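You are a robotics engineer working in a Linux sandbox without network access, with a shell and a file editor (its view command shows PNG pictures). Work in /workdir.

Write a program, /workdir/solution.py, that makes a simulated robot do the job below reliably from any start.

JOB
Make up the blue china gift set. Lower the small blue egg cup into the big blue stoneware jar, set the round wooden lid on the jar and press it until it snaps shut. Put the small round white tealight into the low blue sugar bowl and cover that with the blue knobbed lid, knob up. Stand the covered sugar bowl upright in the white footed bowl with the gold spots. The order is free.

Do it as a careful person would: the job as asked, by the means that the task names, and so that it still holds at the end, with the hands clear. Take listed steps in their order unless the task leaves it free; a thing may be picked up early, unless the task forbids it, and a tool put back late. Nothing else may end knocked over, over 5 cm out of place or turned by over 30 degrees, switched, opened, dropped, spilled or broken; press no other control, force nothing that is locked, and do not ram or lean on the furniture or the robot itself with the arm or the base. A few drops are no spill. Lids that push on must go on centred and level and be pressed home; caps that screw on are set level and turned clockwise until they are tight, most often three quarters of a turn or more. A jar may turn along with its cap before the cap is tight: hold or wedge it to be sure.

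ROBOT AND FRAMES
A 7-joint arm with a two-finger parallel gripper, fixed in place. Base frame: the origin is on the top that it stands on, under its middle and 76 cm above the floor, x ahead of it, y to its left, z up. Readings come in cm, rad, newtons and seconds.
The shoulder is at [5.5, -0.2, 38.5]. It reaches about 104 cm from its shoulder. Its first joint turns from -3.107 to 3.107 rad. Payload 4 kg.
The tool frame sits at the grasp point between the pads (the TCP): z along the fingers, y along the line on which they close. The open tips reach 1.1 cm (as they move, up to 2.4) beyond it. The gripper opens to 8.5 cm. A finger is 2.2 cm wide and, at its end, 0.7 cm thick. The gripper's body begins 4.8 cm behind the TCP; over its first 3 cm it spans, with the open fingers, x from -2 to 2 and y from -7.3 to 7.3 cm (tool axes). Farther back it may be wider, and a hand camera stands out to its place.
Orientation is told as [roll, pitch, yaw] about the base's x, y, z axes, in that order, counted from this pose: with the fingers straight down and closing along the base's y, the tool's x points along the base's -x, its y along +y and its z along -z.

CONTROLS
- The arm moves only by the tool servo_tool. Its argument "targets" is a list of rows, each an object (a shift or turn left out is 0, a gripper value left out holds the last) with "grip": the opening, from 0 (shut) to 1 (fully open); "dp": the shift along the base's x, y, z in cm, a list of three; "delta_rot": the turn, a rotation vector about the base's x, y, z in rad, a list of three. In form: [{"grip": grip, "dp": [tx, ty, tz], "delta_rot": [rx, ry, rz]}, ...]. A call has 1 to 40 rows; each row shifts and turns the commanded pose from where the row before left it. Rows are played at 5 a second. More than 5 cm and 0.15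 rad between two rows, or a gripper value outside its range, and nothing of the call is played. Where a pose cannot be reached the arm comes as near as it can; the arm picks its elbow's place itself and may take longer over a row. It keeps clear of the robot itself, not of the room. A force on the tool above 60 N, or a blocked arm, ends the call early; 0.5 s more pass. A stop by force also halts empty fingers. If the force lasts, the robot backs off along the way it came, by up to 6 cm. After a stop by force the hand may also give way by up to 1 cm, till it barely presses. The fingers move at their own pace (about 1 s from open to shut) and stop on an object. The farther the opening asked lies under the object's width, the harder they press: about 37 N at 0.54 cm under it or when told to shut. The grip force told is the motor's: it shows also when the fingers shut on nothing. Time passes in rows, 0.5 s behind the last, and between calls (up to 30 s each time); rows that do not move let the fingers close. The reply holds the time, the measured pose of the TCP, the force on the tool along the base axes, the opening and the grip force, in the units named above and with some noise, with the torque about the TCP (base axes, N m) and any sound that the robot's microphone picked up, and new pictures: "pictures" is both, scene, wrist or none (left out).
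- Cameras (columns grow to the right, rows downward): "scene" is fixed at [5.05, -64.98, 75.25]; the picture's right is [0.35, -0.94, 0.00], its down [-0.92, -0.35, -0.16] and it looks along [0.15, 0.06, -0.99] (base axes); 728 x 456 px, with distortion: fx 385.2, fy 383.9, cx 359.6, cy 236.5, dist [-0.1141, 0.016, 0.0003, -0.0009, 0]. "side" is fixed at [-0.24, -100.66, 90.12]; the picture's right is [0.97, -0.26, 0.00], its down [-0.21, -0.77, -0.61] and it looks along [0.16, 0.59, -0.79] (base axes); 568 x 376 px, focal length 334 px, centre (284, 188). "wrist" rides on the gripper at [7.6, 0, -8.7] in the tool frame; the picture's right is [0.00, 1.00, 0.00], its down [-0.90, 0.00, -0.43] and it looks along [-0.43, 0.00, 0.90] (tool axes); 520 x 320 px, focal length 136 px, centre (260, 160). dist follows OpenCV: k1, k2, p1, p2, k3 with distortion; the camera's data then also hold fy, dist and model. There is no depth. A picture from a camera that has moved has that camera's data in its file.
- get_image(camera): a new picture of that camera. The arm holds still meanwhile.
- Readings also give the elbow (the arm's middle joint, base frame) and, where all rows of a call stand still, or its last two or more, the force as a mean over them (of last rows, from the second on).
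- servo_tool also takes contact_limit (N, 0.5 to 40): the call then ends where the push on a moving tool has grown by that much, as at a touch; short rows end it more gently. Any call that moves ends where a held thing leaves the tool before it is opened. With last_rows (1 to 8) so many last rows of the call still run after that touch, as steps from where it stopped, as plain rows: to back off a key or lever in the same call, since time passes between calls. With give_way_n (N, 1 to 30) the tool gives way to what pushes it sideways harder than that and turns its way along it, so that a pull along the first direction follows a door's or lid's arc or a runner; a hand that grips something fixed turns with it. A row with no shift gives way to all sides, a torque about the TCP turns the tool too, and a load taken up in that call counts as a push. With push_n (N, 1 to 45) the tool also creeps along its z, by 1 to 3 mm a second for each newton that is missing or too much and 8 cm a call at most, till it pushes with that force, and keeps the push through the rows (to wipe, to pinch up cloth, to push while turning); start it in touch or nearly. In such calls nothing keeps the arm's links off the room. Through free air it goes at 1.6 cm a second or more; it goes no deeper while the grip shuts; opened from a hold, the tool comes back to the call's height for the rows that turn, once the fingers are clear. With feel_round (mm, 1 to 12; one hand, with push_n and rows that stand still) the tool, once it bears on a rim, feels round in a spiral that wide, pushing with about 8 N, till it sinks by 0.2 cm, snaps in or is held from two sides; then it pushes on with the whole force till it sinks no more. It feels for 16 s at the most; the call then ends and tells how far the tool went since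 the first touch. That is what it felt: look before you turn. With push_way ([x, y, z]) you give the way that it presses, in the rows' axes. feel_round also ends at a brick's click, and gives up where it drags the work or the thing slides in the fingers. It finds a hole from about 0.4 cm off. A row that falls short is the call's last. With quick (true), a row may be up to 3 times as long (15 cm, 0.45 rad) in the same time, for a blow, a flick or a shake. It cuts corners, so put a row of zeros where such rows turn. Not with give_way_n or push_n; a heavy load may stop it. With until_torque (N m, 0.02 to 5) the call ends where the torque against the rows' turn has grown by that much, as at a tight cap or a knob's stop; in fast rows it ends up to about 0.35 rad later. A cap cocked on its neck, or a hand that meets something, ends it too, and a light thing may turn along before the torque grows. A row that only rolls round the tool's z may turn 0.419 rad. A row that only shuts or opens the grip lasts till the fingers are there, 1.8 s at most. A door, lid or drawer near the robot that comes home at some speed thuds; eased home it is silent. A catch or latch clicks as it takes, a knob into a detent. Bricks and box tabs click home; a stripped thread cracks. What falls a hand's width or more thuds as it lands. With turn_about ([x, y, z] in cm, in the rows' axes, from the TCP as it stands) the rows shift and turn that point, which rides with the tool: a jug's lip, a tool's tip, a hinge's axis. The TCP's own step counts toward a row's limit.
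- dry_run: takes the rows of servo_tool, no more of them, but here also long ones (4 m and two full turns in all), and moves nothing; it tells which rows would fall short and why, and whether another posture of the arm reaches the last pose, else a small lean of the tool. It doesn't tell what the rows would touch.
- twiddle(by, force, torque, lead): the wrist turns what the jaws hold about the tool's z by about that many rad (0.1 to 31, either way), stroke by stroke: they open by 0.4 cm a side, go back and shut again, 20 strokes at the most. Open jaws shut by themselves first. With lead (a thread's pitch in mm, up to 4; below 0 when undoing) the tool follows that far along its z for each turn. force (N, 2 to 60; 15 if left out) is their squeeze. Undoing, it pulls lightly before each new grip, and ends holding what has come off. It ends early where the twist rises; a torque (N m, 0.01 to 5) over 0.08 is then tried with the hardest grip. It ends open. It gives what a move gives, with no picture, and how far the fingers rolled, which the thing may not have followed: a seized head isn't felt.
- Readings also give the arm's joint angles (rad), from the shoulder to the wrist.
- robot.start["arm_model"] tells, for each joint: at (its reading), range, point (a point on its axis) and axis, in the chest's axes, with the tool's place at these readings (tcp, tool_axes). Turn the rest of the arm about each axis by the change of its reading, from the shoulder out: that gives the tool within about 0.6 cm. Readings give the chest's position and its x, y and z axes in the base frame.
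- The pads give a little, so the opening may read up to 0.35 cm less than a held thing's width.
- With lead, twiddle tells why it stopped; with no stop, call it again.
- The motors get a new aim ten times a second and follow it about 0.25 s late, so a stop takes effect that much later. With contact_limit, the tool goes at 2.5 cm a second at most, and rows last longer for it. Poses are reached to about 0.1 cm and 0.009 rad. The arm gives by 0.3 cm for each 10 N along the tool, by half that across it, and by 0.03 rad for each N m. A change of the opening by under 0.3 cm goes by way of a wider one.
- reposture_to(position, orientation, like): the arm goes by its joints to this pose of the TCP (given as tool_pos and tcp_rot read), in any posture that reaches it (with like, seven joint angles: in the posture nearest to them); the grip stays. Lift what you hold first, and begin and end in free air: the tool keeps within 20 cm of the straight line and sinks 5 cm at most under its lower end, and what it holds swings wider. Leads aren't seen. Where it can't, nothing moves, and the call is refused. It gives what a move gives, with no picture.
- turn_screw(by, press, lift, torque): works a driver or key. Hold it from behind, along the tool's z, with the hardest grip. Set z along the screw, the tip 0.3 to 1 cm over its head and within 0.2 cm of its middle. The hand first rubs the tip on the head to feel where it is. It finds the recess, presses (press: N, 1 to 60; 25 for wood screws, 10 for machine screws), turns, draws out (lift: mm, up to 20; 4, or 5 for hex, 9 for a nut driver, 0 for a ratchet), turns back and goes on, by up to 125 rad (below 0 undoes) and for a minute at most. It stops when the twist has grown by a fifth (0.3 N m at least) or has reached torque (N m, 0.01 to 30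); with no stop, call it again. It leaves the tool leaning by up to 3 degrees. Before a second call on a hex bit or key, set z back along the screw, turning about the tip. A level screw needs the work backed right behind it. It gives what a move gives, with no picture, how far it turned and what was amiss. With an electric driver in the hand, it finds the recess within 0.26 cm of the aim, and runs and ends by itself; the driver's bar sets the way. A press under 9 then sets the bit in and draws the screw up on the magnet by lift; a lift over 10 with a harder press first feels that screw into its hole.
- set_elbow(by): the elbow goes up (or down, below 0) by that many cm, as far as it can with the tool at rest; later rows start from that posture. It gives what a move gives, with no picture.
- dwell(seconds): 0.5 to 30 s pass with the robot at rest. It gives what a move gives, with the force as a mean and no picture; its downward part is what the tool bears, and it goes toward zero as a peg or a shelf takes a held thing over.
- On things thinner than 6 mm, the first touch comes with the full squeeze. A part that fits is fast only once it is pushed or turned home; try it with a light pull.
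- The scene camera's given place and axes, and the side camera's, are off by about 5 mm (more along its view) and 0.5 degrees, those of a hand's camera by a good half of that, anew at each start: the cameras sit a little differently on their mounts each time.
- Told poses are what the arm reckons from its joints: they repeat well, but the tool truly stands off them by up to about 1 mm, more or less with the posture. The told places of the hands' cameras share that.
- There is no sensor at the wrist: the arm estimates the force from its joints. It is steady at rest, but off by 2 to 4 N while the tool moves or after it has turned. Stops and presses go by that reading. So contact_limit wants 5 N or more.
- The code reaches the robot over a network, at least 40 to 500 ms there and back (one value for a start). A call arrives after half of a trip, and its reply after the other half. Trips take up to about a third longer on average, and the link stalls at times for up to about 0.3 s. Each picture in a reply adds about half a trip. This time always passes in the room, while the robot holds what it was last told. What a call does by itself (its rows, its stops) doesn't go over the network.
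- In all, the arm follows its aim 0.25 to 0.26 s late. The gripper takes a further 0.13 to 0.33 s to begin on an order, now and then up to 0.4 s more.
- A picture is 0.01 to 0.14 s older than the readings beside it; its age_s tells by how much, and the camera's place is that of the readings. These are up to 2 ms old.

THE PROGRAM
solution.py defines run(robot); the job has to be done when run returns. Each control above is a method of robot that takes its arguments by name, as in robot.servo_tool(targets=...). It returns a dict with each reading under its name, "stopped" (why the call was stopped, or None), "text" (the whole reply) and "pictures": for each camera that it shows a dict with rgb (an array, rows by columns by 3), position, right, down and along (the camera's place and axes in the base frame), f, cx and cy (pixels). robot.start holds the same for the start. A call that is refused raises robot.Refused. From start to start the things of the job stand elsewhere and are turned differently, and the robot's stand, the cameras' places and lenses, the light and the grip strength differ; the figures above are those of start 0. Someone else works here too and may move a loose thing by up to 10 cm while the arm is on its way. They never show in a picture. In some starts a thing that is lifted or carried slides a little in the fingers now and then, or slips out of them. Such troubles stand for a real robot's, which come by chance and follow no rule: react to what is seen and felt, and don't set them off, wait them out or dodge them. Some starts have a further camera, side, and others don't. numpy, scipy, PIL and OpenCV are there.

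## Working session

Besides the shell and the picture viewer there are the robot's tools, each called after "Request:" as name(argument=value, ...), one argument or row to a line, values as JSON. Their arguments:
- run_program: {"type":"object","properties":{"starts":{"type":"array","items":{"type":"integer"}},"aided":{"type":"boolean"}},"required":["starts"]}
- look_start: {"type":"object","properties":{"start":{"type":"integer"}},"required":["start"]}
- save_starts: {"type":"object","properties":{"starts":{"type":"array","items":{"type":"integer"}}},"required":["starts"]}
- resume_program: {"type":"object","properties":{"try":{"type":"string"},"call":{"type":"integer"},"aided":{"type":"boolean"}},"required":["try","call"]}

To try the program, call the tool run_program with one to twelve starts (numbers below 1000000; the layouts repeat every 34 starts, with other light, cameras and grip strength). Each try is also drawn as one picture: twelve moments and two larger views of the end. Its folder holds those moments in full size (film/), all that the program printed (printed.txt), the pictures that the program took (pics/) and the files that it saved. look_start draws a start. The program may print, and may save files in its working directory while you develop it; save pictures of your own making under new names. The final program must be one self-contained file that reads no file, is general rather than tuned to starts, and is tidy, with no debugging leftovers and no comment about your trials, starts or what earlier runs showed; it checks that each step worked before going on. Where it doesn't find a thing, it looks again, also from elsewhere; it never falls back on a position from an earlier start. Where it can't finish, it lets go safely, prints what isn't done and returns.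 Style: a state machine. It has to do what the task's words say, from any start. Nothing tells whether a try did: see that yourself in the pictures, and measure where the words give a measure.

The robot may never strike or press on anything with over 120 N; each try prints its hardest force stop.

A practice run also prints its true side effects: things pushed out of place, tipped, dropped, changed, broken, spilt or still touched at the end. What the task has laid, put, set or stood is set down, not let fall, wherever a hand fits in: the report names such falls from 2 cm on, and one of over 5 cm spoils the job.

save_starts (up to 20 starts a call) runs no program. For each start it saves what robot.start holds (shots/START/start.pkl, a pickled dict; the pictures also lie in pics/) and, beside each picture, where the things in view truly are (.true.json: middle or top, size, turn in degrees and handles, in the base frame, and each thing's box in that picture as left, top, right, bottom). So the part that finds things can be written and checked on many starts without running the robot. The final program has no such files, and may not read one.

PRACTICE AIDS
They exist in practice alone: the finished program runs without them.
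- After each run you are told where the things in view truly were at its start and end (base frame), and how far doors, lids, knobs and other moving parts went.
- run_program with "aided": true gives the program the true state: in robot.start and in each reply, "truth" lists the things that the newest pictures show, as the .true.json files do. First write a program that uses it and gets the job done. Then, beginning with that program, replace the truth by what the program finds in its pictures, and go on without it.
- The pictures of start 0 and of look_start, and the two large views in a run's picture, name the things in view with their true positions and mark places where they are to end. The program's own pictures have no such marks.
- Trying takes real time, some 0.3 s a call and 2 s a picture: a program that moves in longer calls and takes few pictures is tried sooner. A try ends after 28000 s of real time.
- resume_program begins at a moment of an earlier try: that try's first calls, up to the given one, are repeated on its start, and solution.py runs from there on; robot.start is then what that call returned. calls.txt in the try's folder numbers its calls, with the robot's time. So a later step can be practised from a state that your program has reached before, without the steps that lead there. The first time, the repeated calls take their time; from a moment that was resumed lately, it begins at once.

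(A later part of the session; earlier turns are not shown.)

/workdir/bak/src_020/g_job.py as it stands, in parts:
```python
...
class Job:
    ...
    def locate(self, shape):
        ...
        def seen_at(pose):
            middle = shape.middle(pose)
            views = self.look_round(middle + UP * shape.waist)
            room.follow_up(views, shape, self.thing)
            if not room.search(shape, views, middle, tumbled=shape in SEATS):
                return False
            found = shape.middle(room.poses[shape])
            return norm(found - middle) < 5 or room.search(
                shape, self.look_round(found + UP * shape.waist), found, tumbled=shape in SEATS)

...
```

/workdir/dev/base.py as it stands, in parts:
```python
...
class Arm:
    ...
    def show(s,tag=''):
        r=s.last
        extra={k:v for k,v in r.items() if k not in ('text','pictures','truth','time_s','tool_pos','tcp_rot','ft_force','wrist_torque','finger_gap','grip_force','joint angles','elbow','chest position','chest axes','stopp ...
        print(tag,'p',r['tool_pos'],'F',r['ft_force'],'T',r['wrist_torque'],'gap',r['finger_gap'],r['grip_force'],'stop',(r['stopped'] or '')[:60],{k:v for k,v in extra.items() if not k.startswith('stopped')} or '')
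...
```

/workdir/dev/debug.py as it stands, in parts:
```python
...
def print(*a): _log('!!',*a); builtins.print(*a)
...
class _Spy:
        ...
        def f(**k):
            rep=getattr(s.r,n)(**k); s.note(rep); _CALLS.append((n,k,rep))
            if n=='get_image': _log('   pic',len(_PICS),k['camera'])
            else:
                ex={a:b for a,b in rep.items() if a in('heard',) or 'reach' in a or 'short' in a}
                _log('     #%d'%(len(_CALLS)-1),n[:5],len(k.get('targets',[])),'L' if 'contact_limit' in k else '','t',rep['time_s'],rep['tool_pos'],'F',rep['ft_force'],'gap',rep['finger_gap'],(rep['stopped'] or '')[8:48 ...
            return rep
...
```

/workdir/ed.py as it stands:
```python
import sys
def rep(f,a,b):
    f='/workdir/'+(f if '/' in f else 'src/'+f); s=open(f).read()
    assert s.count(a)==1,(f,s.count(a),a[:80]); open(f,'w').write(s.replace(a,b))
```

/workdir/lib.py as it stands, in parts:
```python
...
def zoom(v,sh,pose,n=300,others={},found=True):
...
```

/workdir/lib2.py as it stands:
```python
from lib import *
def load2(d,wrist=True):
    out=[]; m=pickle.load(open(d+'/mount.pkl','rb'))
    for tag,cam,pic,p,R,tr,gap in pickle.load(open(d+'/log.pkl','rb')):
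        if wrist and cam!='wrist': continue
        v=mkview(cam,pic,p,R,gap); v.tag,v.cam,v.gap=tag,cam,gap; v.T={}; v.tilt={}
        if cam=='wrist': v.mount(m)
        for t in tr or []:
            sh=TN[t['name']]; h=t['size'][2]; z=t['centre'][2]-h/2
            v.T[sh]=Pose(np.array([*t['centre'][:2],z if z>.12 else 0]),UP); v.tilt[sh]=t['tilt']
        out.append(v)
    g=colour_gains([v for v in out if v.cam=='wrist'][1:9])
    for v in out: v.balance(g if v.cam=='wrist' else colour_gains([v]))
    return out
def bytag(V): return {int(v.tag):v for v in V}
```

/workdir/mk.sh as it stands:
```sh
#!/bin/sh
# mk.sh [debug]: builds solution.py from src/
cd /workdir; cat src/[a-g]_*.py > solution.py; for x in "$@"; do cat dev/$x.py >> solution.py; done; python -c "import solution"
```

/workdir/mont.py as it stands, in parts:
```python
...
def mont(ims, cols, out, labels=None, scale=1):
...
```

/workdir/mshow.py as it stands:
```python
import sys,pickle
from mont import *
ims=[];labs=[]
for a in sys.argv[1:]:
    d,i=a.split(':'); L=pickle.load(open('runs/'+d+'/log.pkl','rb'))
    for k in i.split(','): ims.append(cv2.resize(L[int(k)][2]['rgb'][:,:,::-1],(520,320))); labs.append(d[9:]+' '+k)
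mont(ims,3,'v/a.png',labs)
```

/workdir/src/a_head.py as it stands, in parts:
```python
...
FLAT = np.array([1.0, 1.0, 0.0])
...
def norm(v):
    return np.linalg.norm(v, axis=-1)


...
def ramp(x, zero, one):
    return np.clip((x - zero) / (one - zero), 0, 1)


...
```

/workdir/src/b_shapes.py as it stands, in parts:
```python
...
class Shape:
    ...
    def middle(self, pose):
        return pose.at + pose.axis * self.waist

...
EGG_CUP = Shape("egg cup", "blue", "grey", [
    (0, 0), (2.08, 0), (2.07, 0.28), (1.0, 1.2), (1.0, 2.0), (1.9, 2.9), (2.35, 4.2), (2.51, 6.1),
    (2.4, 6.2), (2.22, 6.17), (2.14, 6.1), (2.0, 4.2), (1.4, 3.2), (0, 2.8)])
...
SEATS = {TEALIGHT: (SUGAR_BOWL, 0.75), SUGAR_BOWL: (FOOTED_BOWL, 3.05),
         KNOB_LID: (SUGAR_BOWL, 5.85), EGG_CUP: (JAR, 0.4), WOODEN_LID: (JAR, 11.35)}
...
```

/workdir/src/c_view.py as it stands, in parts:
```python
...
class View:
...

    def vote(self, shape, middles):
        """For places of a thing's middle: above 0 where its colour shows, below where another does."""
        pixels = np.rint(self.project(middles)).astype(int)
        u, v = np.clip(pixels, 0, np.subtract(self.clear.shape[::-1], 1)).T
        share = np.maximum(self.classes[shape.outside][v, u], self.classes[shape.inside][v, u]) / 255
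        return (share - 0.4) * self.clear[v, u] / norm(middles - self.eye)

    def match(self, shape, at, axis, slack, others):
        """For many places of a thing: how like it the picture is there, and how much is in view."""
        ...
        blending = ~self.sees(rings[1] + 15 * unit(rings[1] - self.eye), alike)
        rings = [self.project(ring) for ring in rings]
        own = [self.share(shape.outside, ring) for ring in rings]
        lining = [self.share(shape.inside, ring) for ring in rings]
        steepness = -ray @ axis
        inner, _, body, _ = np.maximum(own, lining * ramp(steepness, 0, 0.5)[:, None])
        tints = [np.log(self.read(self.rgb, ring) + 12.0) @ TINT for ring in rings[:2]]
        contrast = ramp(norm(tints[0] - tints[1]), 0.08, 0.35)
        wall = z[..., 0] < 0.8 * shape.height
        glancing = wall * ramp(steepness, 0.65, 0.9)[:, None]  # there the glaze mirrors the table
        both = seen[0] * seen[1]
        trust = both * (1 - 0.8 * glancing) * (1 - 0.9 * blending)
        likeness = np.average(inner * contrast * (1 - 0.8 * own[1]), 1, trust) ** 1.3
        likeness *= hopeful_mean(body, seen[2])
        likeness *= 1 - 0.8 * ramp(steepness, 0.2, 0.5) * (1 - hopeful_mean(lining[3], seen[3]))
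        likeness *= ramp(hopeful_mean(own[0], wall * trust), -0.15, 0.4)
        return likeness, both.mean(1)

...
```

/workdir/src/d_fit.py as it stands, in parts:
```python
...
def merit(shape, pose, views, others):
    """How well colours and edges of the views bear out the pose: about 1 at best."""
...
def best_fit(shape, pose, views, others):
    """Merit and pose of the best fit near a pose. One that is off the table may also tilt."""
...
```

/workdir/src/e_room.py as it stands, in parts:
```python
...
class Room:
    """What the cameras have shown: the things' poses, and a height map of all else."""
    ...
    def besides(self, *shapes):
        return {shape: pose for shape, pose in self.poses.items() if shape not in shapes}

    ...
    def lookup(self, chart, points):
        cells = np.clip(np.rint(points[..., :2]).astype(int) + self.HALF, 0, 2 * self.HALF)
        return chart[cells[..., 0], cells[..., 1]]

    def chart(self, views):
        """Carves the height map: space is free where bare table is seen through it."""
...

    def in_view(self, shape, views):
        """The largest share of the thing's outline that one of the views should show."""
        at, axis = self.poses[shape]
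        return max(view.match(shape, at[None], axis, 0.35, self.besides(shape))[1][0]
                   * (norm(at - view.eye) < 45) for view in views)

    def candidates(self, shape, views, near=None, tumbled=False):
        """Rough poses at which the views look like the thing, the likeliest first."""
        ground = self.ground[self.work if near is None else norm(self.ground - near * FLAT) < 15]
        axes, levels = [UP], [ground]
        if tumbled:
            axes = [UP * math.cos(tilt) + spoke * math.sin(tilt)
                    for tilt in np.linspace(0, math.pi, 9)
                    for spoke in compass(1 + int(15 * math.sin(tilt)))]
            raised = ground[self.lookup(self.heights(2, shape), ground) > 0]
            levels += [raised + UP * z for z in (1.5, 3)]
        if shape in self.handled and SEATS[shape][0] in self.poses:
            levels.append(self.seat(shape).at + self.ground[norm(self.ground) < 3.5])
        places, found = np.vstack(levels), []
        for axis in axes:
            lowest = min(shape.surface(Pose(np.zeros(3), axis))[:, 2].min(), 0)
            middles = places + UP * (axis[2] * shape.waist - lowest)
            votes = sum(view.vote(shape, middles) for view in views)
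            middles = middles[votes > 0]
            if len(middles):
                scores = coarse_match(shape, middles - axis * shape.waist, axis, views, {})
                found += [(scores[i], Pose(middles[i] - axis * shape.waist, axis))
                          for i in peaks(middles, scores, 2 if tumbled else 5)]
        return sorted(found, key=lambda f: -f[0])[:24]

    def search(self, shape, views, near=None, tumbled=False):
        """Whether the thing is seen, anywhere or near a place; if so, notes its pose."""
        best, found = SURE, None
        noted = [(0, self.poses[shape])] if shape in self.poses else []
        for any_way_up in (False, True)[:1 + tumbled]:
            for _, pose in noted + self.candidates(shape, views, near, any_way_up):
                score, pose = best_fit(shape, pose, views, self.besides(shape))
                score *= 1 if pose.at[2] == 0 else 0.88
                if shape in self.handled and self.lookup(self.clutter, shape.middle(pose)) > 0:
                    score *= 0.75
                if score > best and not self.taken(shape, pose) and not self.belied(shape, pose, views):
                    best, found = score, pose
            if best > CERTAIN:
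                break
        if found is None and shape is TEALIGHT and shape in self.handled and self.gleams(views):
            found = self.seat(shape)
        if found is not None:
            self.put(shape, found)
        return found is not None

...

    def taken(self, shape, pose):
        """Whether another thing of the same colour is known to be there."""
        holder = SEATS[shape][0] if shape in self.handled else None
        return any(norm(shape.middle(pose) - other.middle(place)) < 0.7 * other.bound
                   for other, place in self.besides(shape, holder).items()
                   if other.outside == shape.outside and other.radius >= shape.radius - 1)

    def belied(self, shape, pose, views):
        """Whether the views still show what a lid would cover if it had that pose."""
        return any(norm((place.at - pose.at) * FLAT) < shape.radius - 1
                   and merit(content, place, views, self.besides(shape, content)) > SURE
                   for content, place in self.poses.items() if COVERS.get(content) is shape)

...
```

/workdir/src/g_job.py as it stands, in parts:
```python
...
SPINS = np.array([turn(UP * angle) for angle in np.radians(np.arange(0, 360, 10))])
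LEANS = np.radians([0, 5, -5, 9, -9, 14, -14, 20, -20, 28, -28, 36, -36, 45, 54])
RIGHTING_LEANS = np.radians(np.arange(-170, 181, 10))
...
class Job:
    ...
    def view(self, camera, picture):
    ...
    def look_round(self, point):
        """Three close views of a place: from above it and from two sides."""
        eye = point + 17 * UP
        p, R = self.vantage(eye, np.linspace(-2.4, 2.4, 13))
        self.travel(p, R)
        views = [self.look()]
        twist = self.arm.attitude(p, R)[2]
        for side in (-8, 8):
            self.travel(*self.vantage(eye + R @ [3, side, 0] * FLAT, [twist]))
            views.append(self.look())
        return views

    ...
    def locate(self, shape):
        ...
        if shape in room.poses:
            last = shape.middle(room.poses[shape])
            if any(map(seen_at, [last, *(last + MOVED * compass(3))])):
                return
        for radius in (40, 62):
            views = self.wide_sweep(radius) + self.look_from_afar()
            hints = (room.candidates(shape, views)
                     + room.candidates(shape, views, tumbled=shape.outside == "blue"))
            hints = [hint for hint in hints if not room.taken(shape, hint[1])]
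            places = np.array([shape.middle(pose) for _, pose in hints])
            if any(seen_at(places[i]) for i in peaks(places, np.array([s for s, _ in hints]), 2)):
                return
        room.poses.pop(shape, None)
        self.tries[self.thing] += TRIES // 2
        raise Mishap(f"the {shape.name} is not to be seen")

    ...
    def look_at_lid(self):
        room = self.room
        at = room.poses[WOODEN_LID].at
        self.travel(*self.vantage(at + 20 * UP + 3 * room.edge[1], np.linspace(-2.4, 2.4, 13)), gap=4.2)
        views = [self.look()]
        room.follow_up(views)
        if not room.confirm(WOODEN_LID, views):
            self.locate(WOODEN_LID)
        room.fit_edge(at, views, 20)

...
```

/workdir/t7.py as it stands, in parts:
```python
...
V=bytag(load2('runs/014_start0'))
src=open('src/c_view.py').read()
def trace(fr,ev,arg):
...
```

```bash
cd /workdir && cat > e_tmp.py <<'EOF'
from ed import rep
rep('c_view.py','''    def vote(self, shape, middles):
        """For places of a thing's middle: above 0 where its colour shows, below where another does."""
''','''    def vote(self, colours, middles):
        """For places of a thing's middle: above 0 where its colours show, below where others do."""
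''')
rep('c_view.py','''        share = np.maximum(self.classes[shape.outside][v, u], self.classes[shape.inside][v, u]) / 255
''','''        share = np.max([self.classes[colour][v, u] for colour in colours], 0) / 255
''')
rep('e_room.py','''            votes = sum(view.vote(shape, middles) for view in views)
            middles = middles[votes > 0]
''','''            colours = (shape.outside, shape.inside) if axis[2] > 0.8 else (shape.outside,)
            middles = middles[sum(view.vote(colours, middles) for view in views) > 0]
''')
EOF
python e_tmp.py; timeout 570 python t18.py 'runs/023_start[01]' 'egg cup' 16 | sort | cut -c10-
```

```text
0 101 egg cup dist 0 was False merit 0.72 now False
0 104 egg cup dist 6 was True merit 0.48  now ('0.67', 'err 0.0', array([ 10.2, -41.7,   2.3]), 'tilt 86', 86)
0 107 egg cup dist 9 was True merit 0.47  now False
0 113 egg cup dist 1 was True merit 0.55  now ('0.55', 'err 15.3', array([ 19.6, -46. ,   6.7]), 'tilt 139', 133)
0 116 egg cup dist 15 was True merit 0.65  now ('0.53', 'err 11.7', array([  7. , -49. ,   3.2]), 'tilt 60', 133)
0 122 egg cup dist 11 was True merit 0.46  now False
0 125 egg cup dist 0 was False merit 0.31 now ('0.49', 'err 12.1', array([  4.7, -49.2,   2.6]), 'tilt 84', 133)
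0 128 egg cup dist 14 was True merit 0.52  now False
0 131 egg cup dist 1 was False merit 0.21 now ('0.78', 'err 12.0', array([  4.7, -49. ,   3.4]), 'tilt 59', 133)
0 134 egg cup dist 6 was False merit 0.17 now False
0 137 egg cup dist 20 was False merit 0.17 now False
0 148 egg cup dist 1 was False merit 0.18 now ('0.71', 'err 12.1', array([  3.8, -49. ,   2.5]), 'tilt 57', 133)
0 86 egg cup dist 8 was True merit 0.87  now ('0.87', 'err 0.2', array([ 20.2, -10.5,   3.1]), 'tilt 0', 0)
0 89 egg cup dist 2 was True merit 0.79  now ('0.79', 'err 0.2', array([ 20.3, -10.5,   3.1]), 'tilt 0', 0)
0 95 egg cup dist 5 was False merit 0.00 now False
0 98 egg cup dist 12 was True merit 0.75  now ('0.63', 'err 0.1', array([ 10.2, -41.6,   2.2]), 'tilt 86', 86)
1 102 egg cup dist 8 was False merit 0.01 now ('0.63', 'err 0.2', array([36.3,  5.8,  2.2]), 'tilt 89', 87)
1 105 egg cup dist 10 was True merit 0.57  now ('0.54', 'err 8.5', array([44.9,  4.9,  3.2]), 'tilt 88', 87)
1 108 egg cup dist 8 was False merit 0.02 now False
1 119 egg cup dist 36 was False merit 0.00 now False
1 122 egg cup dist 2 was True merit 0.71  now ('0.67', 'err 0.2', array([36.2,  5.8,  2.2]), 'tilt 86', 87)
1 128 egg cup dist 0 was True merit 0.80  now ('0.72', 'err 0.2', array([36.2,  5.8,  2.2]), 'tilt 87', 87)
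1 134 egg cup dist 1 was True merit 0.90  now ('0.90', 'err 0.2', array([46.5, 19. ,  3.1]), 'tilt 0', 0)
1 64 egg cup dist 9 was False merit 0.00 now False
1 67 egg cup dist 18 was False merit 0.00 now False
1 70 egg cup dist 14 was True merit 0.78  now ('0.77', 'err 0.3', array([36.2,  5.6,  2.4]), 'tilt 85', 86)
1 73 egg cup dist 1 was False merit 0.61 now ('0.59', 'err 0.2', array([36.2,  5.5,  2.3]), 'tilt 85', 86)
1 76 egg cup dist 4 was False merit 0.55 now ('0.59', 'err 0.1', array([36.3,  5.5,  2.2]), 'tilt 86', 86)
1 87 egg cup dist 2 was True merit 0.68  now ('0.60', 'err 0.2', array([36.2,  5.5,  2.2]), 'tilt 86', 86)
1 93 egg cup dist 0 was False merit 0.44 now ('0.65', 'err 0.2', array([36.3,  5.8,  2.3]), 'tilt 89', 87)
1 96 egg cup dist 10 was False merit 0.43 now False
1 99 egg cup dist 10 was True merit 0.50  now ('0.79', 'err 9.6', array([45.6,  8.4,  4. ]), 'tilt 59', 87)
```

```bash
cd /workdir && cat > e_tmp.py <<'EOF'
from ed import rep
rep('c_view.py','''    def vote(self, colours, middles):''','''    def vote(self, shape, middles, axis):''')
rep('c_view.py','''        share = np.max([''','''        colours = (shape.outside, shape.inside) if axis[2] > 0.8 else (shape.outside,)
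        share = np.max([''')
rep('e_room.py','''            colours = (shape.outside, shape.inside) if axis[2] > 0.8 else (shape.outside,)
            middles = middles[sum(view.vote(colours, middles) for view in views) > 0]
''','''            middles = middles[sum(view.vote(shape, middles, axis) for view in views) > 0]
''')
rep('e_room.py','''            for _, pose in noted + self.candidates(shape, views, near, any_way_up):
                score, pose = best_fit(shape, pose, views, self.besides(shape))
                score *= 1 if pose.at[2] == 0 else 0.88
''','''            for _, rough in noted + self.candidates(shape, views, near, any_way_up):
                score, pose = best_fit(shape, rough, views, self.besides(shape))
                score *= 1 if pose.at[2] == 0 else 0.88 * (pose.axis @ rough.axis > 0.75)
''')
EOF
python e_tmp.py; cat > t19.py <<'EOF'
from lib2 import *
np.set_printoptions(precision=2,suppress=True)
V=bytag(load2('runs/023_start0',False)); T={}
for i in sorted(V): T={**T,**V[i].T}; V[i].all=T
room=Room(); room.poses=dict(V[12].all); room.chart([V[i] for i in range(13) if i in V])
views=[V[i] for i in (101,102,103)]; room.poses=dict(views[-1].all); t=room.poses.pop(EGG_CUP); room.handled={EGG_CUP}
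print(t, room.lookup(room.clutter,t.at))
for s,p in room.candidates(EGG_CUP,views,t.at,True):
    m,q=best_fit(EGG_CUP,p,views,room.poses); print('%.2f'%s,EGG_CUP.middle(p),p.axis,'%.2f'%m,EGG_CUP.middle(q),q.axis)
EOF
python t19.py; python mshow.py 023_start0:101,102,103,113,114,115
```

```text
Pose(at=array([ 10.2, -41.7,   0. ]), axis=array([0., 0., 1.])) 0.0
0.72 [ 21.   -51.     3.11] [ 0.21 -0.9   0.38] 0.22 [ 21.06 -50.1    2.72] [ 0.07 -0.88  0.47]
0.70 [ 21.   -51.     2.51] [-0. -1.  0.] 0.18 [ 21.32 -50.46   1.74] [ 0.01 -0.98 -0.22]
0.68 [ 21.   -50.     2.49] [ 0.38 -0.92  0.  ] 0.27 [ 21.09 -50.04   2.84] [ 0.51 -0.86 -0.03]
0.68 [ 21.   -51.     3.47] [-0.21  0.9  -0.38] 0.11 [ 21.39 -50.74   3.5 ] [-0.25  0.93 -0.28]
0.65 [ 21.   -51.     3.88] [-0.1   0.7  -0.71] 0.18 [ 22.24 -51.02   4.11] [ 0.    0.69 -0.72]
0.63 [ 21.   -50.     2.51] [ 0.71 -0.71  0.  ] 0.25 [ 21.13 -50.31   2.54] [ 0.73 -0.68 -0.12]
0.62 [ 19.   -50.     3.47] [ 0.21 -0.9  -0.38] 0.12 [ 18.95 -50.69   3.04] [ 0.15 -0.87 -0.48]
0.60 [ 20.   -50.     5.39] [ 0.29  0.64 -0.71] 0.19 [ 20.71 -49.94   5.31] [ 0.31  0.65 -0.7 ]
0.60 [ 21.   -50.     2.49] [-0.38 -0.92  0.  ] 0.25 [ 21.47 -50.23   2.33] [-0.28 -0.94 -0.22]
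0.59 [ 21.   -51.     3.11] [-0.21 -0.9   0.38] 0.19 [ 21.27 -50.2    2.84] [-0.14 -0.88  0.46]
0.58 [ 21.   -50.     3.66] [ 0.29 -0.64  0.71] 0.18 [ 21.25 -49.99   3.75] [ 0.25 -0.74  0.62]
0.58 [ 18.  -50.    3.9] [ 0.71  0.   -0.71] 0.31 [ 18.07 -49.56   4.39] [ 0.73  0.14 -0.67]
0.57 [ 20.   -50.     3.45] [ 0.58 -0.72 -0.38] 0.36 [ 21.37 -50.33   1.97] [ 0.65 -0.69 -0.32]
0.56 [ 21.   -50.     2.49] [0.38 0.92 0.  ] 0.13 [ 21.24 -50.5    2.22] [ 0.41  0.89 -0.22]
0.56 [ 17.   -50.     5.39] [ 0.59 -0.38 -0.71] 0.31 [ 16.83 -49.99   5.37] [ 0.63 -0.25 -0.73]
0.56 [ 20.   -50.     3.47] [-0.21 -0.9  -0.38] 0.26 [ 21.24 -50.25   2.37] [-0.32 -0.9  -0.3 ]
0.56 [ 20.   -50.     5.51] [-0. -1.  0.] 0.15 [ 19.22 -49.76   5.53] [ 0.06 -0.99 -0.09]
0.56 [ 20.   -50.     5.15] [-0.1  -0.7   0.71] 0.16 [ 19.8  -49.45   5.36] [-0.15 -0.59  0.79]
0.55 [ 21.   -50.     2.51] [0.71 0.71 0.  ] 0.23 [ 21.45 -50.59   1.95] [0.81 0.58 0.02]
0.54 [ 20.   -50.     5.28] [ 0.19  0.33 -0.92] 0.21 [ 20.58 -50.02   5.37] [ 0.1   0.44 -0.89]
0.54 [ 21.  -50.    3.1] [ 0.58 -0.72  0.38] 0.16 [ 21.16 -50.1    3.49] [ 0.64 -0.65  0.41]
0.53 [ 21.   -50.     2.51] [-0.71 -0.71  0.  ] 0.32 [ 21.53 -50.43   1.48] [-0.67 -0.74 -0.02]
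0.53 [  3.   -47.     5.16] [-0.19 -0.33  0.92] 0.09 [  3.48 -46.95   4.77] [-0.27 -0.24  0.93]
0.53 [  4.   -47.     6.66] [-0.38  0.    0.92] 0.19 [  4.46 -46.63   6.47] [-0.35 -0.08  0.93]
```

View /workdir/v/a.png

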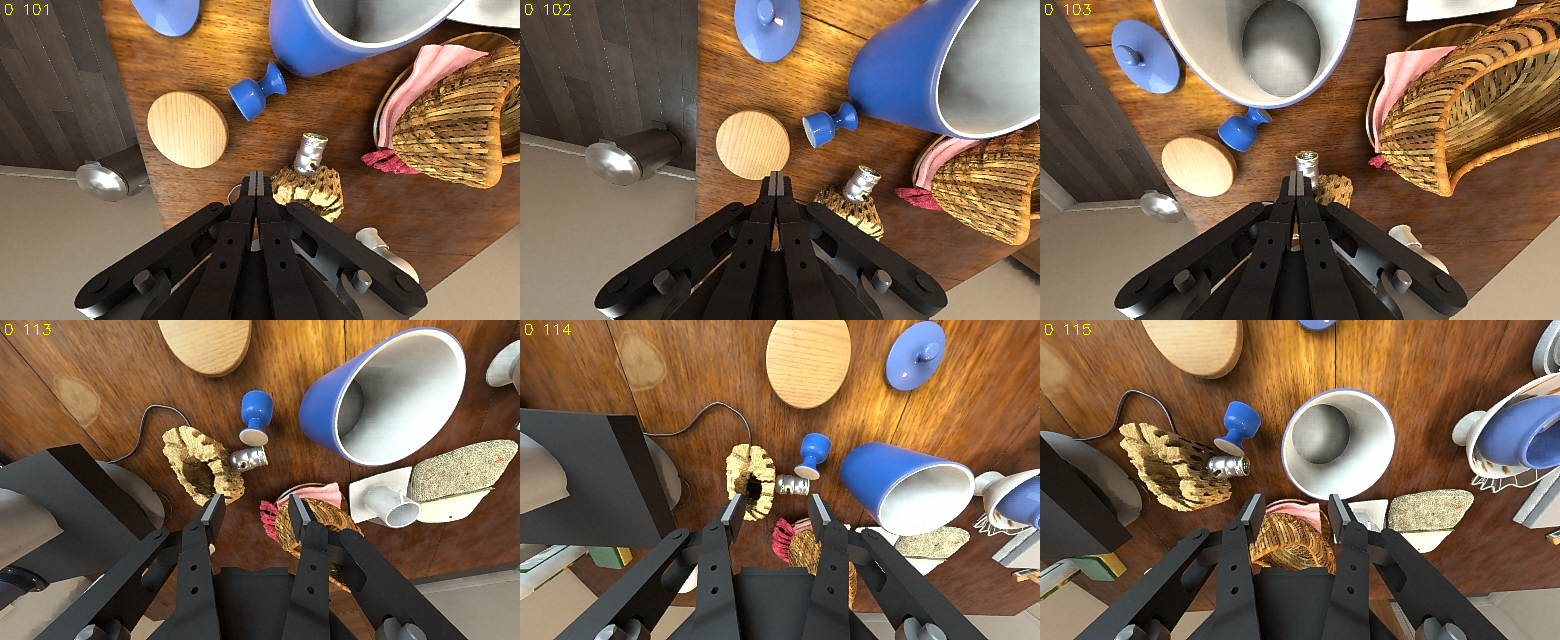

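```bash
cd /workdir && cat > e_tmp.py <<'EOF'
from ed import rep
rep('e_room.py','''            middles = middles[sum(view.vote(shape, middles, axis) for view in views) > 0]
''','''            votes = sum(view.vote(shape, middles, axis) for view in views)
            middles = middles[(votes > 0) & self.vacant(shape, middles)]
''')
rep('e_room.py','''        return sorted(found, key=lambda f: -f[0])[:24]''','''        return sorted(found, key=lambda f: -f[0])[:40]''')
rep('e_room.py','''                if shape in self.handled and self.lookup(self.clutter, shape.middle(pose)) > 0:
                    score *= 0.75
                if score > best and not self.taken(shape, pose) and not self.belied(shape, pose, views):
''','''                middle = shape.middle(pose)
                if shape in self.handled and self.lookup(self.clutter, middle) > 0:
                    score *= 0.75
                if score > best and self.vacant(shape, middle) and not self.belied(shape, pose, views):
''')
rep('e_room.py','''    def taken(self, shape, pose):
        """Whether another thing of the same colour is known to be there."""
        holder = SEATS[shape][0] if shape in self.handled else None
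        return any(norm(shape.middle(pose) - other.middle(place)) < 0.7 * other.bound
                   for other, place in self.besides(shape, holder).items()
                   if other.outside == shape.outside and other.radius >= shape.radius - 1)
''','''    def vacant(self, shape, middles):
        """For places of a thing's middle: whether no other of its colour is known to be there."""
        holder = SEATS[shape][0] if shape in self.handled else None
        return np.all([norm(middles - other.middle(pose)) > 0.9 * other.bound
                       for other, pose in self.besides(shape, holder).items()
                       if other.outside == shape.outside and other.radius >= shape.radius - 1], 0)
''')
rep('g_job.py','''            hints = [hint for hint in hints if not room.taken(shape, hint[1])]
''','')
EOF
python e_tmp.py; grep -n "taken(" src/*.py; timeout 570 python t18.py 'runs/023_start[01]' 'egg cup' 16 | sort | cut -c10-
```

```text
0 101 egg cup dist 0 was False merit 0.72 now ('0.70', 'err 0.0', array([ 10.2, -41.7,   2.3]), 'tilt 86', 86)
0 104 egg cup dist 6 was True merit 0.48  now ('0.67', 'err 0.0', array([ 10.2, -41.7,   2.3]), 'tilt 86', 86)
0 107 egg cup dist 9 was True merit 0.47  now ('0.77', 'err 0.0', array([ 10.2, -41.7,   2.5]), 'tilt 90', 86)
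0 113 egg cup dist 1 was True merit 0.55  now ('0.55', 'err 15.3', array([ 19.6, -46. ,   6.7]), 'tilt 139', 133)
0 116 egg cup dist 15 was True merit 0.65  now ('0.77', 'err 11.9', array([  6.7, -49.2,   2.6]), 'tilt 83', 133)
0 122 egg cup dist 11 was True merit 0.46  now False
0 125 egg cup dist 0 was False merit 0.31 now ('0.65', 'err 12.6', array([  3.1, -49.3,   2.3]), 'tilt 96', 133)
0 128 egg cup dist 14 was True merit 0.52  now False
0 131 egg cup dist 1 was False merit 0.21 now ('0.78', 'err 12.0', array([  4.7, -49. ,   3.4]), 'tilt 59', 133)
0 134 egg cup dist 6 was False merit 0.17 now False
0 137 egg cup dist 20 was False merit 0.17 now False
0 148 egg cup dist 1 was False merit 0.18 now ('0.71', 'err 12.1', array([  3.8, -49. ,   2.5]), 'tilt 57', 133)
0 86 egg cup dist 8 was True merit 0.87  now ('0.87', 'err 0.2', array([ 20.2, -10.5,   3.1]), 'tilt 0', 0)
0 89 egg cup dist 2 was True merit 0.79  now ('0.79', 'err 0.2', array([ 20.3, -10.5,   3.1]), 'tilt 0', 0)
0 95 egg cup dist 5 was False merit 0.00 now ('0.67', 'err 0.1', array([ 10.2, -41.6,   2.4]), 'tilt 86', 86)
0 98 egg cup dist 12 was True merit 0.75  now ('0.63', 'err 0.1', array([ 10.2, -41.6,   2.2]), 'tilt 86', 86)
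1 102 egg cup dist 8 was False merit 0.01 now ('0.63', 'err 0.2', array([36.3,  5.8,  2.2]), 'tilt 89', 87)
1 105 egg cup dist 10 was True merit 0.57  now ('0.59', 'err 8.5', array([44.9,  5.1,  2.8]), 'tilt 93', 87)
1 108 egg cup dist 8 was False merit 0.02 now ('0.46', 'err 0.2', array([36.3,  5.8,  2.2]), 'tilt 89', 87)
1 119 egg cup dist 36 was False merit 0.00 now False
1 122 egg cup dist 2 was True merit 0.71  now ('0.67', 'err 0.2', array([36.2,  5.8,  2.2]), 'tilt 86', 87)
1 128 egg cup dist 0 was True merit 0.80  now ('0.72', 'err 0.2', array([36.2,  5.8,  2.2]), 'tilt 87', 87)
1 134 egg cup dist 1 was True merit 0.90  now ('0.90', 'err 0.2', array([46.5, 19. ,  3.1]), 'tilt 0', 0)
1 64 egg cup dist 9 was False merit 0.00 now ('0.79', 'err 0.3', array([36.1,  5.5,  2.2]), 'tilt 87', 86)
1 67 egg cup dist 18 was False merit 0.00 now False
1 70 egg cup dist 14 was True merit 0.78  now ('0.77', 'err 0.3', array([36.2,  5.6,  2.4]), 'tilt 85', 86)
1 73 egg cup dist 1 was False merit 0.61 now ('0.59', 'err 0.2', array([36.2,  5.5,  2.4]), 'tilt 84', 86)
1 76 egg cup dist 4 was False merit 0.55 now ('0.59', 'err 0.1', array([36.3,  5.5,  2.2]), 'tilt 86', 86)
1 87 egg cup dist 2 was True merit 0.68  now ('0.60', 'err 0.2', array([36.2,  5.5,  2.2]), 'tilt 86', 86)
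1 93 egg cup dist 0 was False merit 0.44 now ('0.65', 'err 0.2', array([36.3,  5.8,  2.3]), 'tilt 89', 87)
1 96 egg cup dist 10 was False merit 0.43 now ('0.58', 'err 0.2', array([36.2,  5.8,  2.3]), 'tilt 89', 87)
1 99 egg cup dist 10 was True merit 0.50  now ('0.79', 'err 9.6', array([45.6,  8.4,  4. ]), 'tilt 59', 87)
```

```bash
cd /workdir && cat > e_tmp.py <<'EOF'
from ed import rep
rep('c_view.py','''        wall = z[..., 0] < 0.8 * shape.height
''','''        wall = (z[..., 0] < 0.8 * shape.height) | (axis[2] < 0.8)
''')
rep('e_room.py','''            for _, rough in noted + self.candidates(shape, views, near, any_way_up):
                score, pose = best_fit(shape, rough, views, self.besides(shape))
                score *= 1 if pose.at[2] == 0 else 0.88 * (pose.axis @ rough.axis > 0.75)
''','''            for _, pose in noted + self.candidates(shape, views, near, any_way_up):
                score, pose = best_fit(shape, pose, views, self.besides(shape))
                score *= 1 if pose.at[2] == 0 else 0.88
''')
EOF
python e_tmp.py; timeout 570 python t18.py 'runs/023_start[01]' 'egg cup' 12 | sort | cut -c10-
```

```text
0 101 egg cup dist 0 was False merit 0.72 now ('0.70', 'err 0.0', array([ 10.2, -41.7,   2.3]), 'tilt 86', 86)
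0 104 egg cup dist 6 was True merit 0.48  now ('0.67', 'err 0.0', array([ 10.2, -41.7,   2.3]), 'tilt 86', 86)
0 107 egg cup dist 9 was True merit 0.47  now ('0.78', 'err 0.1', array([ 10.2, -41.6,   2.3]), 'tilt 88', 86)
0 113 egg cup dist 1 was True merit 0.55  now ('0.55', 'err 15.3', array([ 19.6, -46. ,   6.7]), 'tilt 139', 133)
0 116 egg cup dist 15 was True merit 0.65  now ('0.77', 'err 11.9', array([  6.7, -49.2,   2.6]), 'tilt 83', 133)
0 122 egg cup dist 11 was True merit 0.46  now False
0 125 egg cup dist 0 was False merit 0.31 now ('0.49', 'err 12.1', array([  4.7, -49.2,   2.6]), 'tilt 84', 133)
0 128 egg cup dist 14 was True merit 0.52  now ('0.51', 'err 0.2', array([  6.9, -37.2,   3.7]), 'tilt 131', 133)
0 86 egg cup dist 8 was True merit 0.87  now ('0.87', 'err 0.2', array([ 20.2, -10.5,   3.1]), 'tilt 0', 0)
0 89 egg cup dist 2 was True merit 0.79  now ('0.79', 'err 0.2', array([ 20.3, -10.5,   3.1]), 'tilt 0', 0)
0 95 egg cup dist 5 was False merit 0.00 now ('0.67', 'err 0.1', array([ 10.2, -41.6,   2.4]), 'tilt 86', 86)
0 98 egg cup dist 12 was True merit 0.75  now ('0.63', 'err 0.1', array([ 10.2, -41.6,   2.2]), 'tilt 86', 86)
1 102 egg cup dist 8 was False merit 0.01 now ('0.63', 'err 0.2', array([36.3,  5.8,  2.2]), 'tilt 89', 87)
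1 105 egg cup dist 10 was True merit 0.57  now ('0.59', 'err 8.5', array([44.9,  5.1,  2.8]), 'tilt 93', 87)
1 108 egg cup dist 8 was False merit 0.02 now ('0.55', 'err 0.2', array([36.3,  5.8,  2.2]), 'tilt 89', 87)
1 64 egg cup dist 9 was False merit 0.00 now ('0.79', 'err 0.3', array([36.1,  5.5,  2.2]), 'tilt 87', 86)
1 67 egg cup dist 18 was False merit 0.00 now False
1 70 egg cup dist 14 was True merit 0.78  now ('0.77', 'err 0.3', array([36.2,  5.6,  2.4]), 'tilt 85', 86)
1 73 egg cup dist 1 was False merit 0.61 now ('0.60', 'err 0.2', array([36.2,  5.5,  2.3]), 'tilt 86', 86)
1 76 egg cup dist 4 was False merit 0.55 now ('0.63', 'err 0.1', array([36.3,  5.5,  2.2]), 'tilt 86', 86)
1 87 egg cup dist 2 was True merit 0.68  now ('0.60', 'err 0.2', array([36.2,  5.5,  2.2]), 'tilt 86', 86)
1 93 egg cup dist 0 was False merit 0.44 now ('0.65', 'err 0.2', array([36.3,  5.8,  2.3]), 'tilt 89', 87)
1 96 egg cup dist 10 was False merit 0.43 now ('0.58', 'err 0.2', array([36.2,  5.8,  2.3]), 'tilt 89', 87)
1 99 egg cup dist 10 was True merit 0.50  now ('0.79', 'err 9.6', array([45.6,  8.4,  4. ]), 'tilt 59', 87)
```

```bash
cd /workdir && cat > t19.py <<'EOF'
from lib2 import *
np.set_printoptions(precision=2,suppress=True)
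ims=[];labs=[]
for d,k in (('023_start1',99),('023_start0',116)):
    V=bytag(load2('runs/'+d,False)); T={}
    for i in sorted(V): T={**T,**V[i].T}; V[i].all=T
    room=Room(); room.poses=dict(V[12].all); room.chart([V[i] for i in range(13) if i in V])
    views=[V[i] for i in (k,k+1,k+2)]; room.poses=dict(views[-1].all); t=room.poses.pop(EGG_CUP); room.handled={EGG_CUP}
    room.search(EGG_CUP,views,views[0].eye*FLAT,True); p=room.poses[EGG_CUP]; o=room.besides(EGG_CUP)
    for v in views:
        l,s=v.match(EGG_CUP,p.at[None],p.axis,.35,o)
        ims.append(zoom(v,EGG_CUP,p,250,o)); labs.append('%s l%.2f s%.2f m%.2f'%(v.tag,l[0],s[0],merit(EGG_CUP,p,[v],o)))
mont(ims,6,'v/a.png',labs)
EOF
python t19.py
```

```text
(no output)
```

View /workdir/v/a.png

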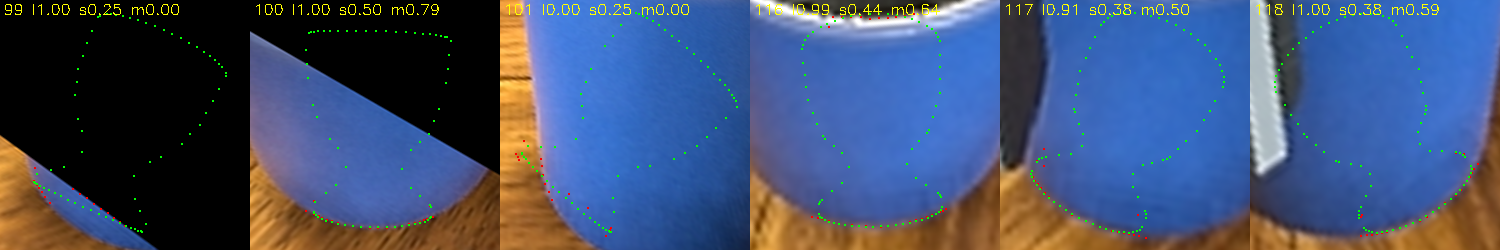

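```bash
cd /workdir && cat > e_tmp.py <<'EOF'
from ed import rep
rep('e_room.py','''    def in_view(self, shape, views):
        """The largest share of the thing's outline that one of the views should show."""
        at, axis = self.poses[shape]
''','''    def in_view(self, shape, views, pose=None):
        """The largest share of the thing's outline that one of the views should show."""
        at, axis = pose or self.poses[shape]
''')
rep('e_room.py','''                score *= 1 if pose.at[2] == 0 else 0.88
                middle = shape.middle(pose)
''','''                middle = shape.middle(pose)
                if pose.at[2] != 0:  # a free pose fits chance edges more easily
                    score *= 0.88 * ramp(self.in_view(shape, views, pose), 0.3, 0.8)
''')
EOF
python e_tmp.py; timeout 570 python t18.py 'runs/023_start[01]' 'egg cup' 12 | sort | cut -c10- | grep -v "err 0.[0-3]"
```

```text
0 113 egg cup dist 1 was True merit 0.55  now ('0.55', 'err 15.3', array([ 19.6, -46. ,   6.7]), 'tilt 139', 133)
0 116 egg cup dist 15 was True merit 0.65  now ('0.56', 'err 11.8', array([  8. , -49.1,   5.9]), 'tilt 90', 133)
0 122 egg cup dist 11 was True merit 0.46  now False
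0 125 egg cup dist 0 was False merit 0.31 now False
1 105 egg cup dist 10 was True merit 0.57  now False
1 67 egg cup dist 18 was False merit 0.00 now False
1 99 egg cup dist 10 was True merit 0.50  now ('0.46', 'err 6.0', array([42.2,  7.2,  7. ]), 'tilt 111', 87)
```

```bash
cd /workdir && timeout 570 python t18.py 'runs/023_start[015] runs/021_start1[04] runs/021_start7' 'knobbed lid, sugar bowl, tealight' 2 | sort | cut -c1-150
```

```text
021_start10 16 tealight dist 0 was True merit 1.12  now ('1.12', 'err 0.1', array([69.3, 12.5,  1.5]), 'tilt 0', 0)
021_start10 29 sugar bowl dist 0 was True merit 0.89  now ('0.89', 'err 0.1', array([72.1, 23.5,  3.3]), 'tilt 0', 0)
021_start10 42 knobbed lid dist 6 was True merit 0.77  now ('0.77', 'err 0.1', array([68. ,  8.7,  1.8]), 'tilt 0', 0)
021_start10 45 knobbed lid dist 0 was True merit 0.88  now ('0.88', 'err 0.1', array([68. ,  8.7,  1.8]), 'tilt 0', 0)
021_start14 16 tealight dist 2 was True merit 0.89  now ('0.89', 'err 0.1', array([ 56.1, -28.7,   2.2]), 'tilt 4', 180)
021_start14 22 sugar bowl dist 1 was True merit 0.88  now ('0.88', 'err 0.0', array([ 53.4, -41.1,   3.3]), 'tilt 0', 0)
021_start14 35 knobbed lid dist 0 was True merit 0.91  now ('0.91', 'err 0.0', array([ 53.7, -36.5,   1.8]), 'tilt 0', 0)
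021_start7 16 sugar bowl dist 0 was True merit 0.94  now ('0.94', 'err 0.1', array([73.3, 19.3,  3.3]), 'tilt 0', 0)
021_start7 22 tealight dist 1 was True merit 1.11  now ('1.11', 'err 0.1', array([67.1, 12.6,  1.5]), 'tilt 0', 0)
021_start7 42 knobbed lid dist 0 was True merit 0.88  now ('0.88', 'err 0.0', array([64.9, 11. ,  1.8]), 'tilt 0', 0)
023_start0 16 tealight dist 2 was True merit 0.93  now ('0.93', 'err 0.1', array([ 23.2, -68.2,   2.3]), 'tilt 2', 180)
023_start0 22 sugar bowl dist 4 was True merit 0.80  now ('0.68', 'err 0.1', array([  8.8, -66.6,   4.1]), 'tilt 60', 60)
023_start0 28 sugar bowl dist 0 was True merit 0.85  now ('0.85', 'err 0.1', array([ 16. , -72. ,   3.3]), 'tilt 0', 0)
023_start0 38 tealight dist 2 was False merit 0.00 now ('0.00', 'err 1.6', array([  2.4, -76.4,   5.3]), 'tilt 0', 90)
023_start1 16 tealight dist 0 was True merit 1.10  now ('1.10', 'err 0.0', array([70.4, 18. ,  1.5]), 'tilt 0', 0)
023_start1 29 sugar bowl dist 2 was True merit 0.89  now ('0.89', 'err 0.2', array([71.7, 14.9,  3.3]), 'tilt 0', 0)
023_start1 42 knobbed lid dist 17 was False merit 0.00 now False
023_start1 45 knobbed lid dist 25 was False merit 0.00 now False
023_start5 16 tealight dist 4 was True merit 1.03  now ('1.04', 'err 0.5', array([72.3, 20.1,  3.1]), 'tilt 127', 53)
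023_start5 22 sugar bowl dist 2 was True merit 0.88  now ('0.91', 'err 0.0', array([71.5,  8.7,  3.3]), 'tilt 0', 0)
023_start5 33 tealight dist 52 was False merit 0.00 now False
023_start5 71 sugar bowl dist 0 was True merit 0.89  now ('0.88', 'err 0.2', array([77.5,  0.4,  6.2]), 'tilt 1', 1)
```

```bash
cd /workdir && sed -i 's/np.linspace(-2.4, 2.4, 13)), gap=4.2)/TWISTS), gap=SPREAD)/; s/self.vantage(eye, np.linspace(-2.4, 2.4, 13))/self.vantage(eye, TWISTS)/' src/g_job.py && cat > e_tmp.py <<'EOF'
from ed import rep
rep('g_job.py','''LEANS = np.radians([0, 5,''','''TWISTS = np.linspace(-2.4, 2.4, 13)
LEANS = np.radians([0, 5,''')
EOF
python e_tmp.py; ./mk.sh; awk 'length>100{print FILENAME": "FNR": "length}' src/*.py | wc -l; awk 'length>100{print FILENAME":"FNR":"$0}' src/*.py | cut -c5-; python -m pyflakes solution.py 2>&1 | head
```

```text
31
b_shapes.py:42:        aside = norm((points - middle) * FLAT) - np.interp(points[..., 2] + 1.5, surface[:, 2], girth)
c_view.py:24:    return np.clip((TABLE_COLOUR + 8) / (np.median(np.vstack([*table, TABLE_COLOUR]), 0) + 8), 0.6, 2.4)
c_view.py:42:        "wood": ramp(redness, 0.37, 0.28) * np.maximum(ramp(warmth, 0.1, 0.22), burnt) * ramp(green, 55, 105),
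c_view.py:80:            gain = 1 + k1 * rr + k2 * rr ** 2 + k3 * rr ** 3 + np.clip(2 * (p1 * y + p2 * x), -0.1, 0.1)
c_view.py:176:        along = unit(self.project(points + 0.1 * np.cross(normals, unit(points - self.eye))) - pixels)
c_view.py:178:        scale = ((self.project(points + 0.1 * normals) - pixels) * across).sum(1, keepdims=True) * 10
d_fit.py:76:            support = np.exp(-(miss - swell) ** 2 / (0.4 + 0.01 * norm(normals) ** 2)).sum() / (len(miss) + 2)
e_room.py:81:            under = norm((self.ground - middle) * FLAT) < radius + margin + MOVED * (shape in self.unsure)
e_room.py:136:            inner, at, outer = np.searchsorted(np.sort(cells @ out), [limits - 4, limits, limits + 8])
e_room.py:206:                if score > best and self.vacant(shape, middle) and not self.belied(shape, pose, views):
e_room.py:217:        """Whether there is a bright patch in the sugar bowl: all that shows of a tealight on edge."""
e_room.py:224:                  if unit(view.eye - bowl.at) @ bowl.axis > 0.85 and view.sees(mouth, {}).mean() > 0.9]
e_room.py:250:            matches = (coarse_match(shape, about, UP, [view], self.besides(shape)) for view in views)
f_arm.py:23:    wrist = [compass(8) * r - UP * z for r, z in ((3.9, 8), (4.8, 14), (4.8, 20), (4.8, 26), (5.5, 32))]
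f_arm.py:50:        """Joint angles for a pose, sought from the given ones, and how far they are from a limit."""
f_arm.py:95:        cos = np.clip((span ** 2 + FOREARM ** 2 - UPPER_ARM ** 2) / (2 * span * FOREARM), -1, 1)[..., None]
g_job.py:170:        """Looks for a thing where it was, from all round that place, and then all over the table."""
g_job.py:271:        return [(arm.within_reach(place + z * UP, axes), axes) for (place, axes), z in zip(path, levels)]
g_job.py:289:            way = np.linspace(arm.p + arm.R @ pivot, p + R @ pivot, int(norm(p - arm.p)) + 10) * FLAT
g_job.py:320:            p = holder.top(room.poses[holder]) + (LOWERED[thing] - tip_reach(grip.width)) * R[..., 2]
g_job.py:358:            for lean, side in product(RIGHTING_LEANS if fallen else LEANS, {grip.offset, -grip.offset}):
g_job.py:380:        R = np.array([turn(UP * bearing(way)) @ leaning(lean) for way in (line, -line) for lean in LEANS])
g_job.py:391:        arm.reposture(p, R, arm.chain.solve(p, R, np.array([bearing(out), 0.5, 0, 1.5, 0, 1.1, 0]))[0])
g_job.py:429:        if bowl is not None and (bowl.axis[2] < 0.98 or norm((bowl.at - self.arm.shoulder) * FLAT) > 75):
g_job.py:500:        elif holder is not base and room.in_view(holder, views) > 0.8 and room.missing(holder, views):
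g_job.py:567:        for shift, slant in product(sorted(range(-32, 33, 4), key=abs), np.radians([20, 10, 30, 38])):
g_job.py:575:                    + 2 * norm(spot - lid) * (room.lookup(heights, np.linspace(lid, spot, 20)) > 1).mean())
g_job.py:578:            joints = np.array([bearing(arm.wrist(*poses[0])), 1.2, 0, 1.2, 1.2 * hand, 1.5, -1.4 * hand])
g_job.py:673:            cost, joints = 0.3 * abs(swing) + self.room.crowding(points, WOODEN_LID, JAR).sum(), arm.joints
g_job.py:700:        if room.missing(JAR, views) and room.search(JAR, views, aim) and norm(room.poses[JAR].at - aim) > 1:
g_job.py:714:        if not (room.confirm(WOODEN_LID, views) or room.search(WOODEN_LID, views, room.poses[JAR].at)):
python3.13: No module named pyflakes
```

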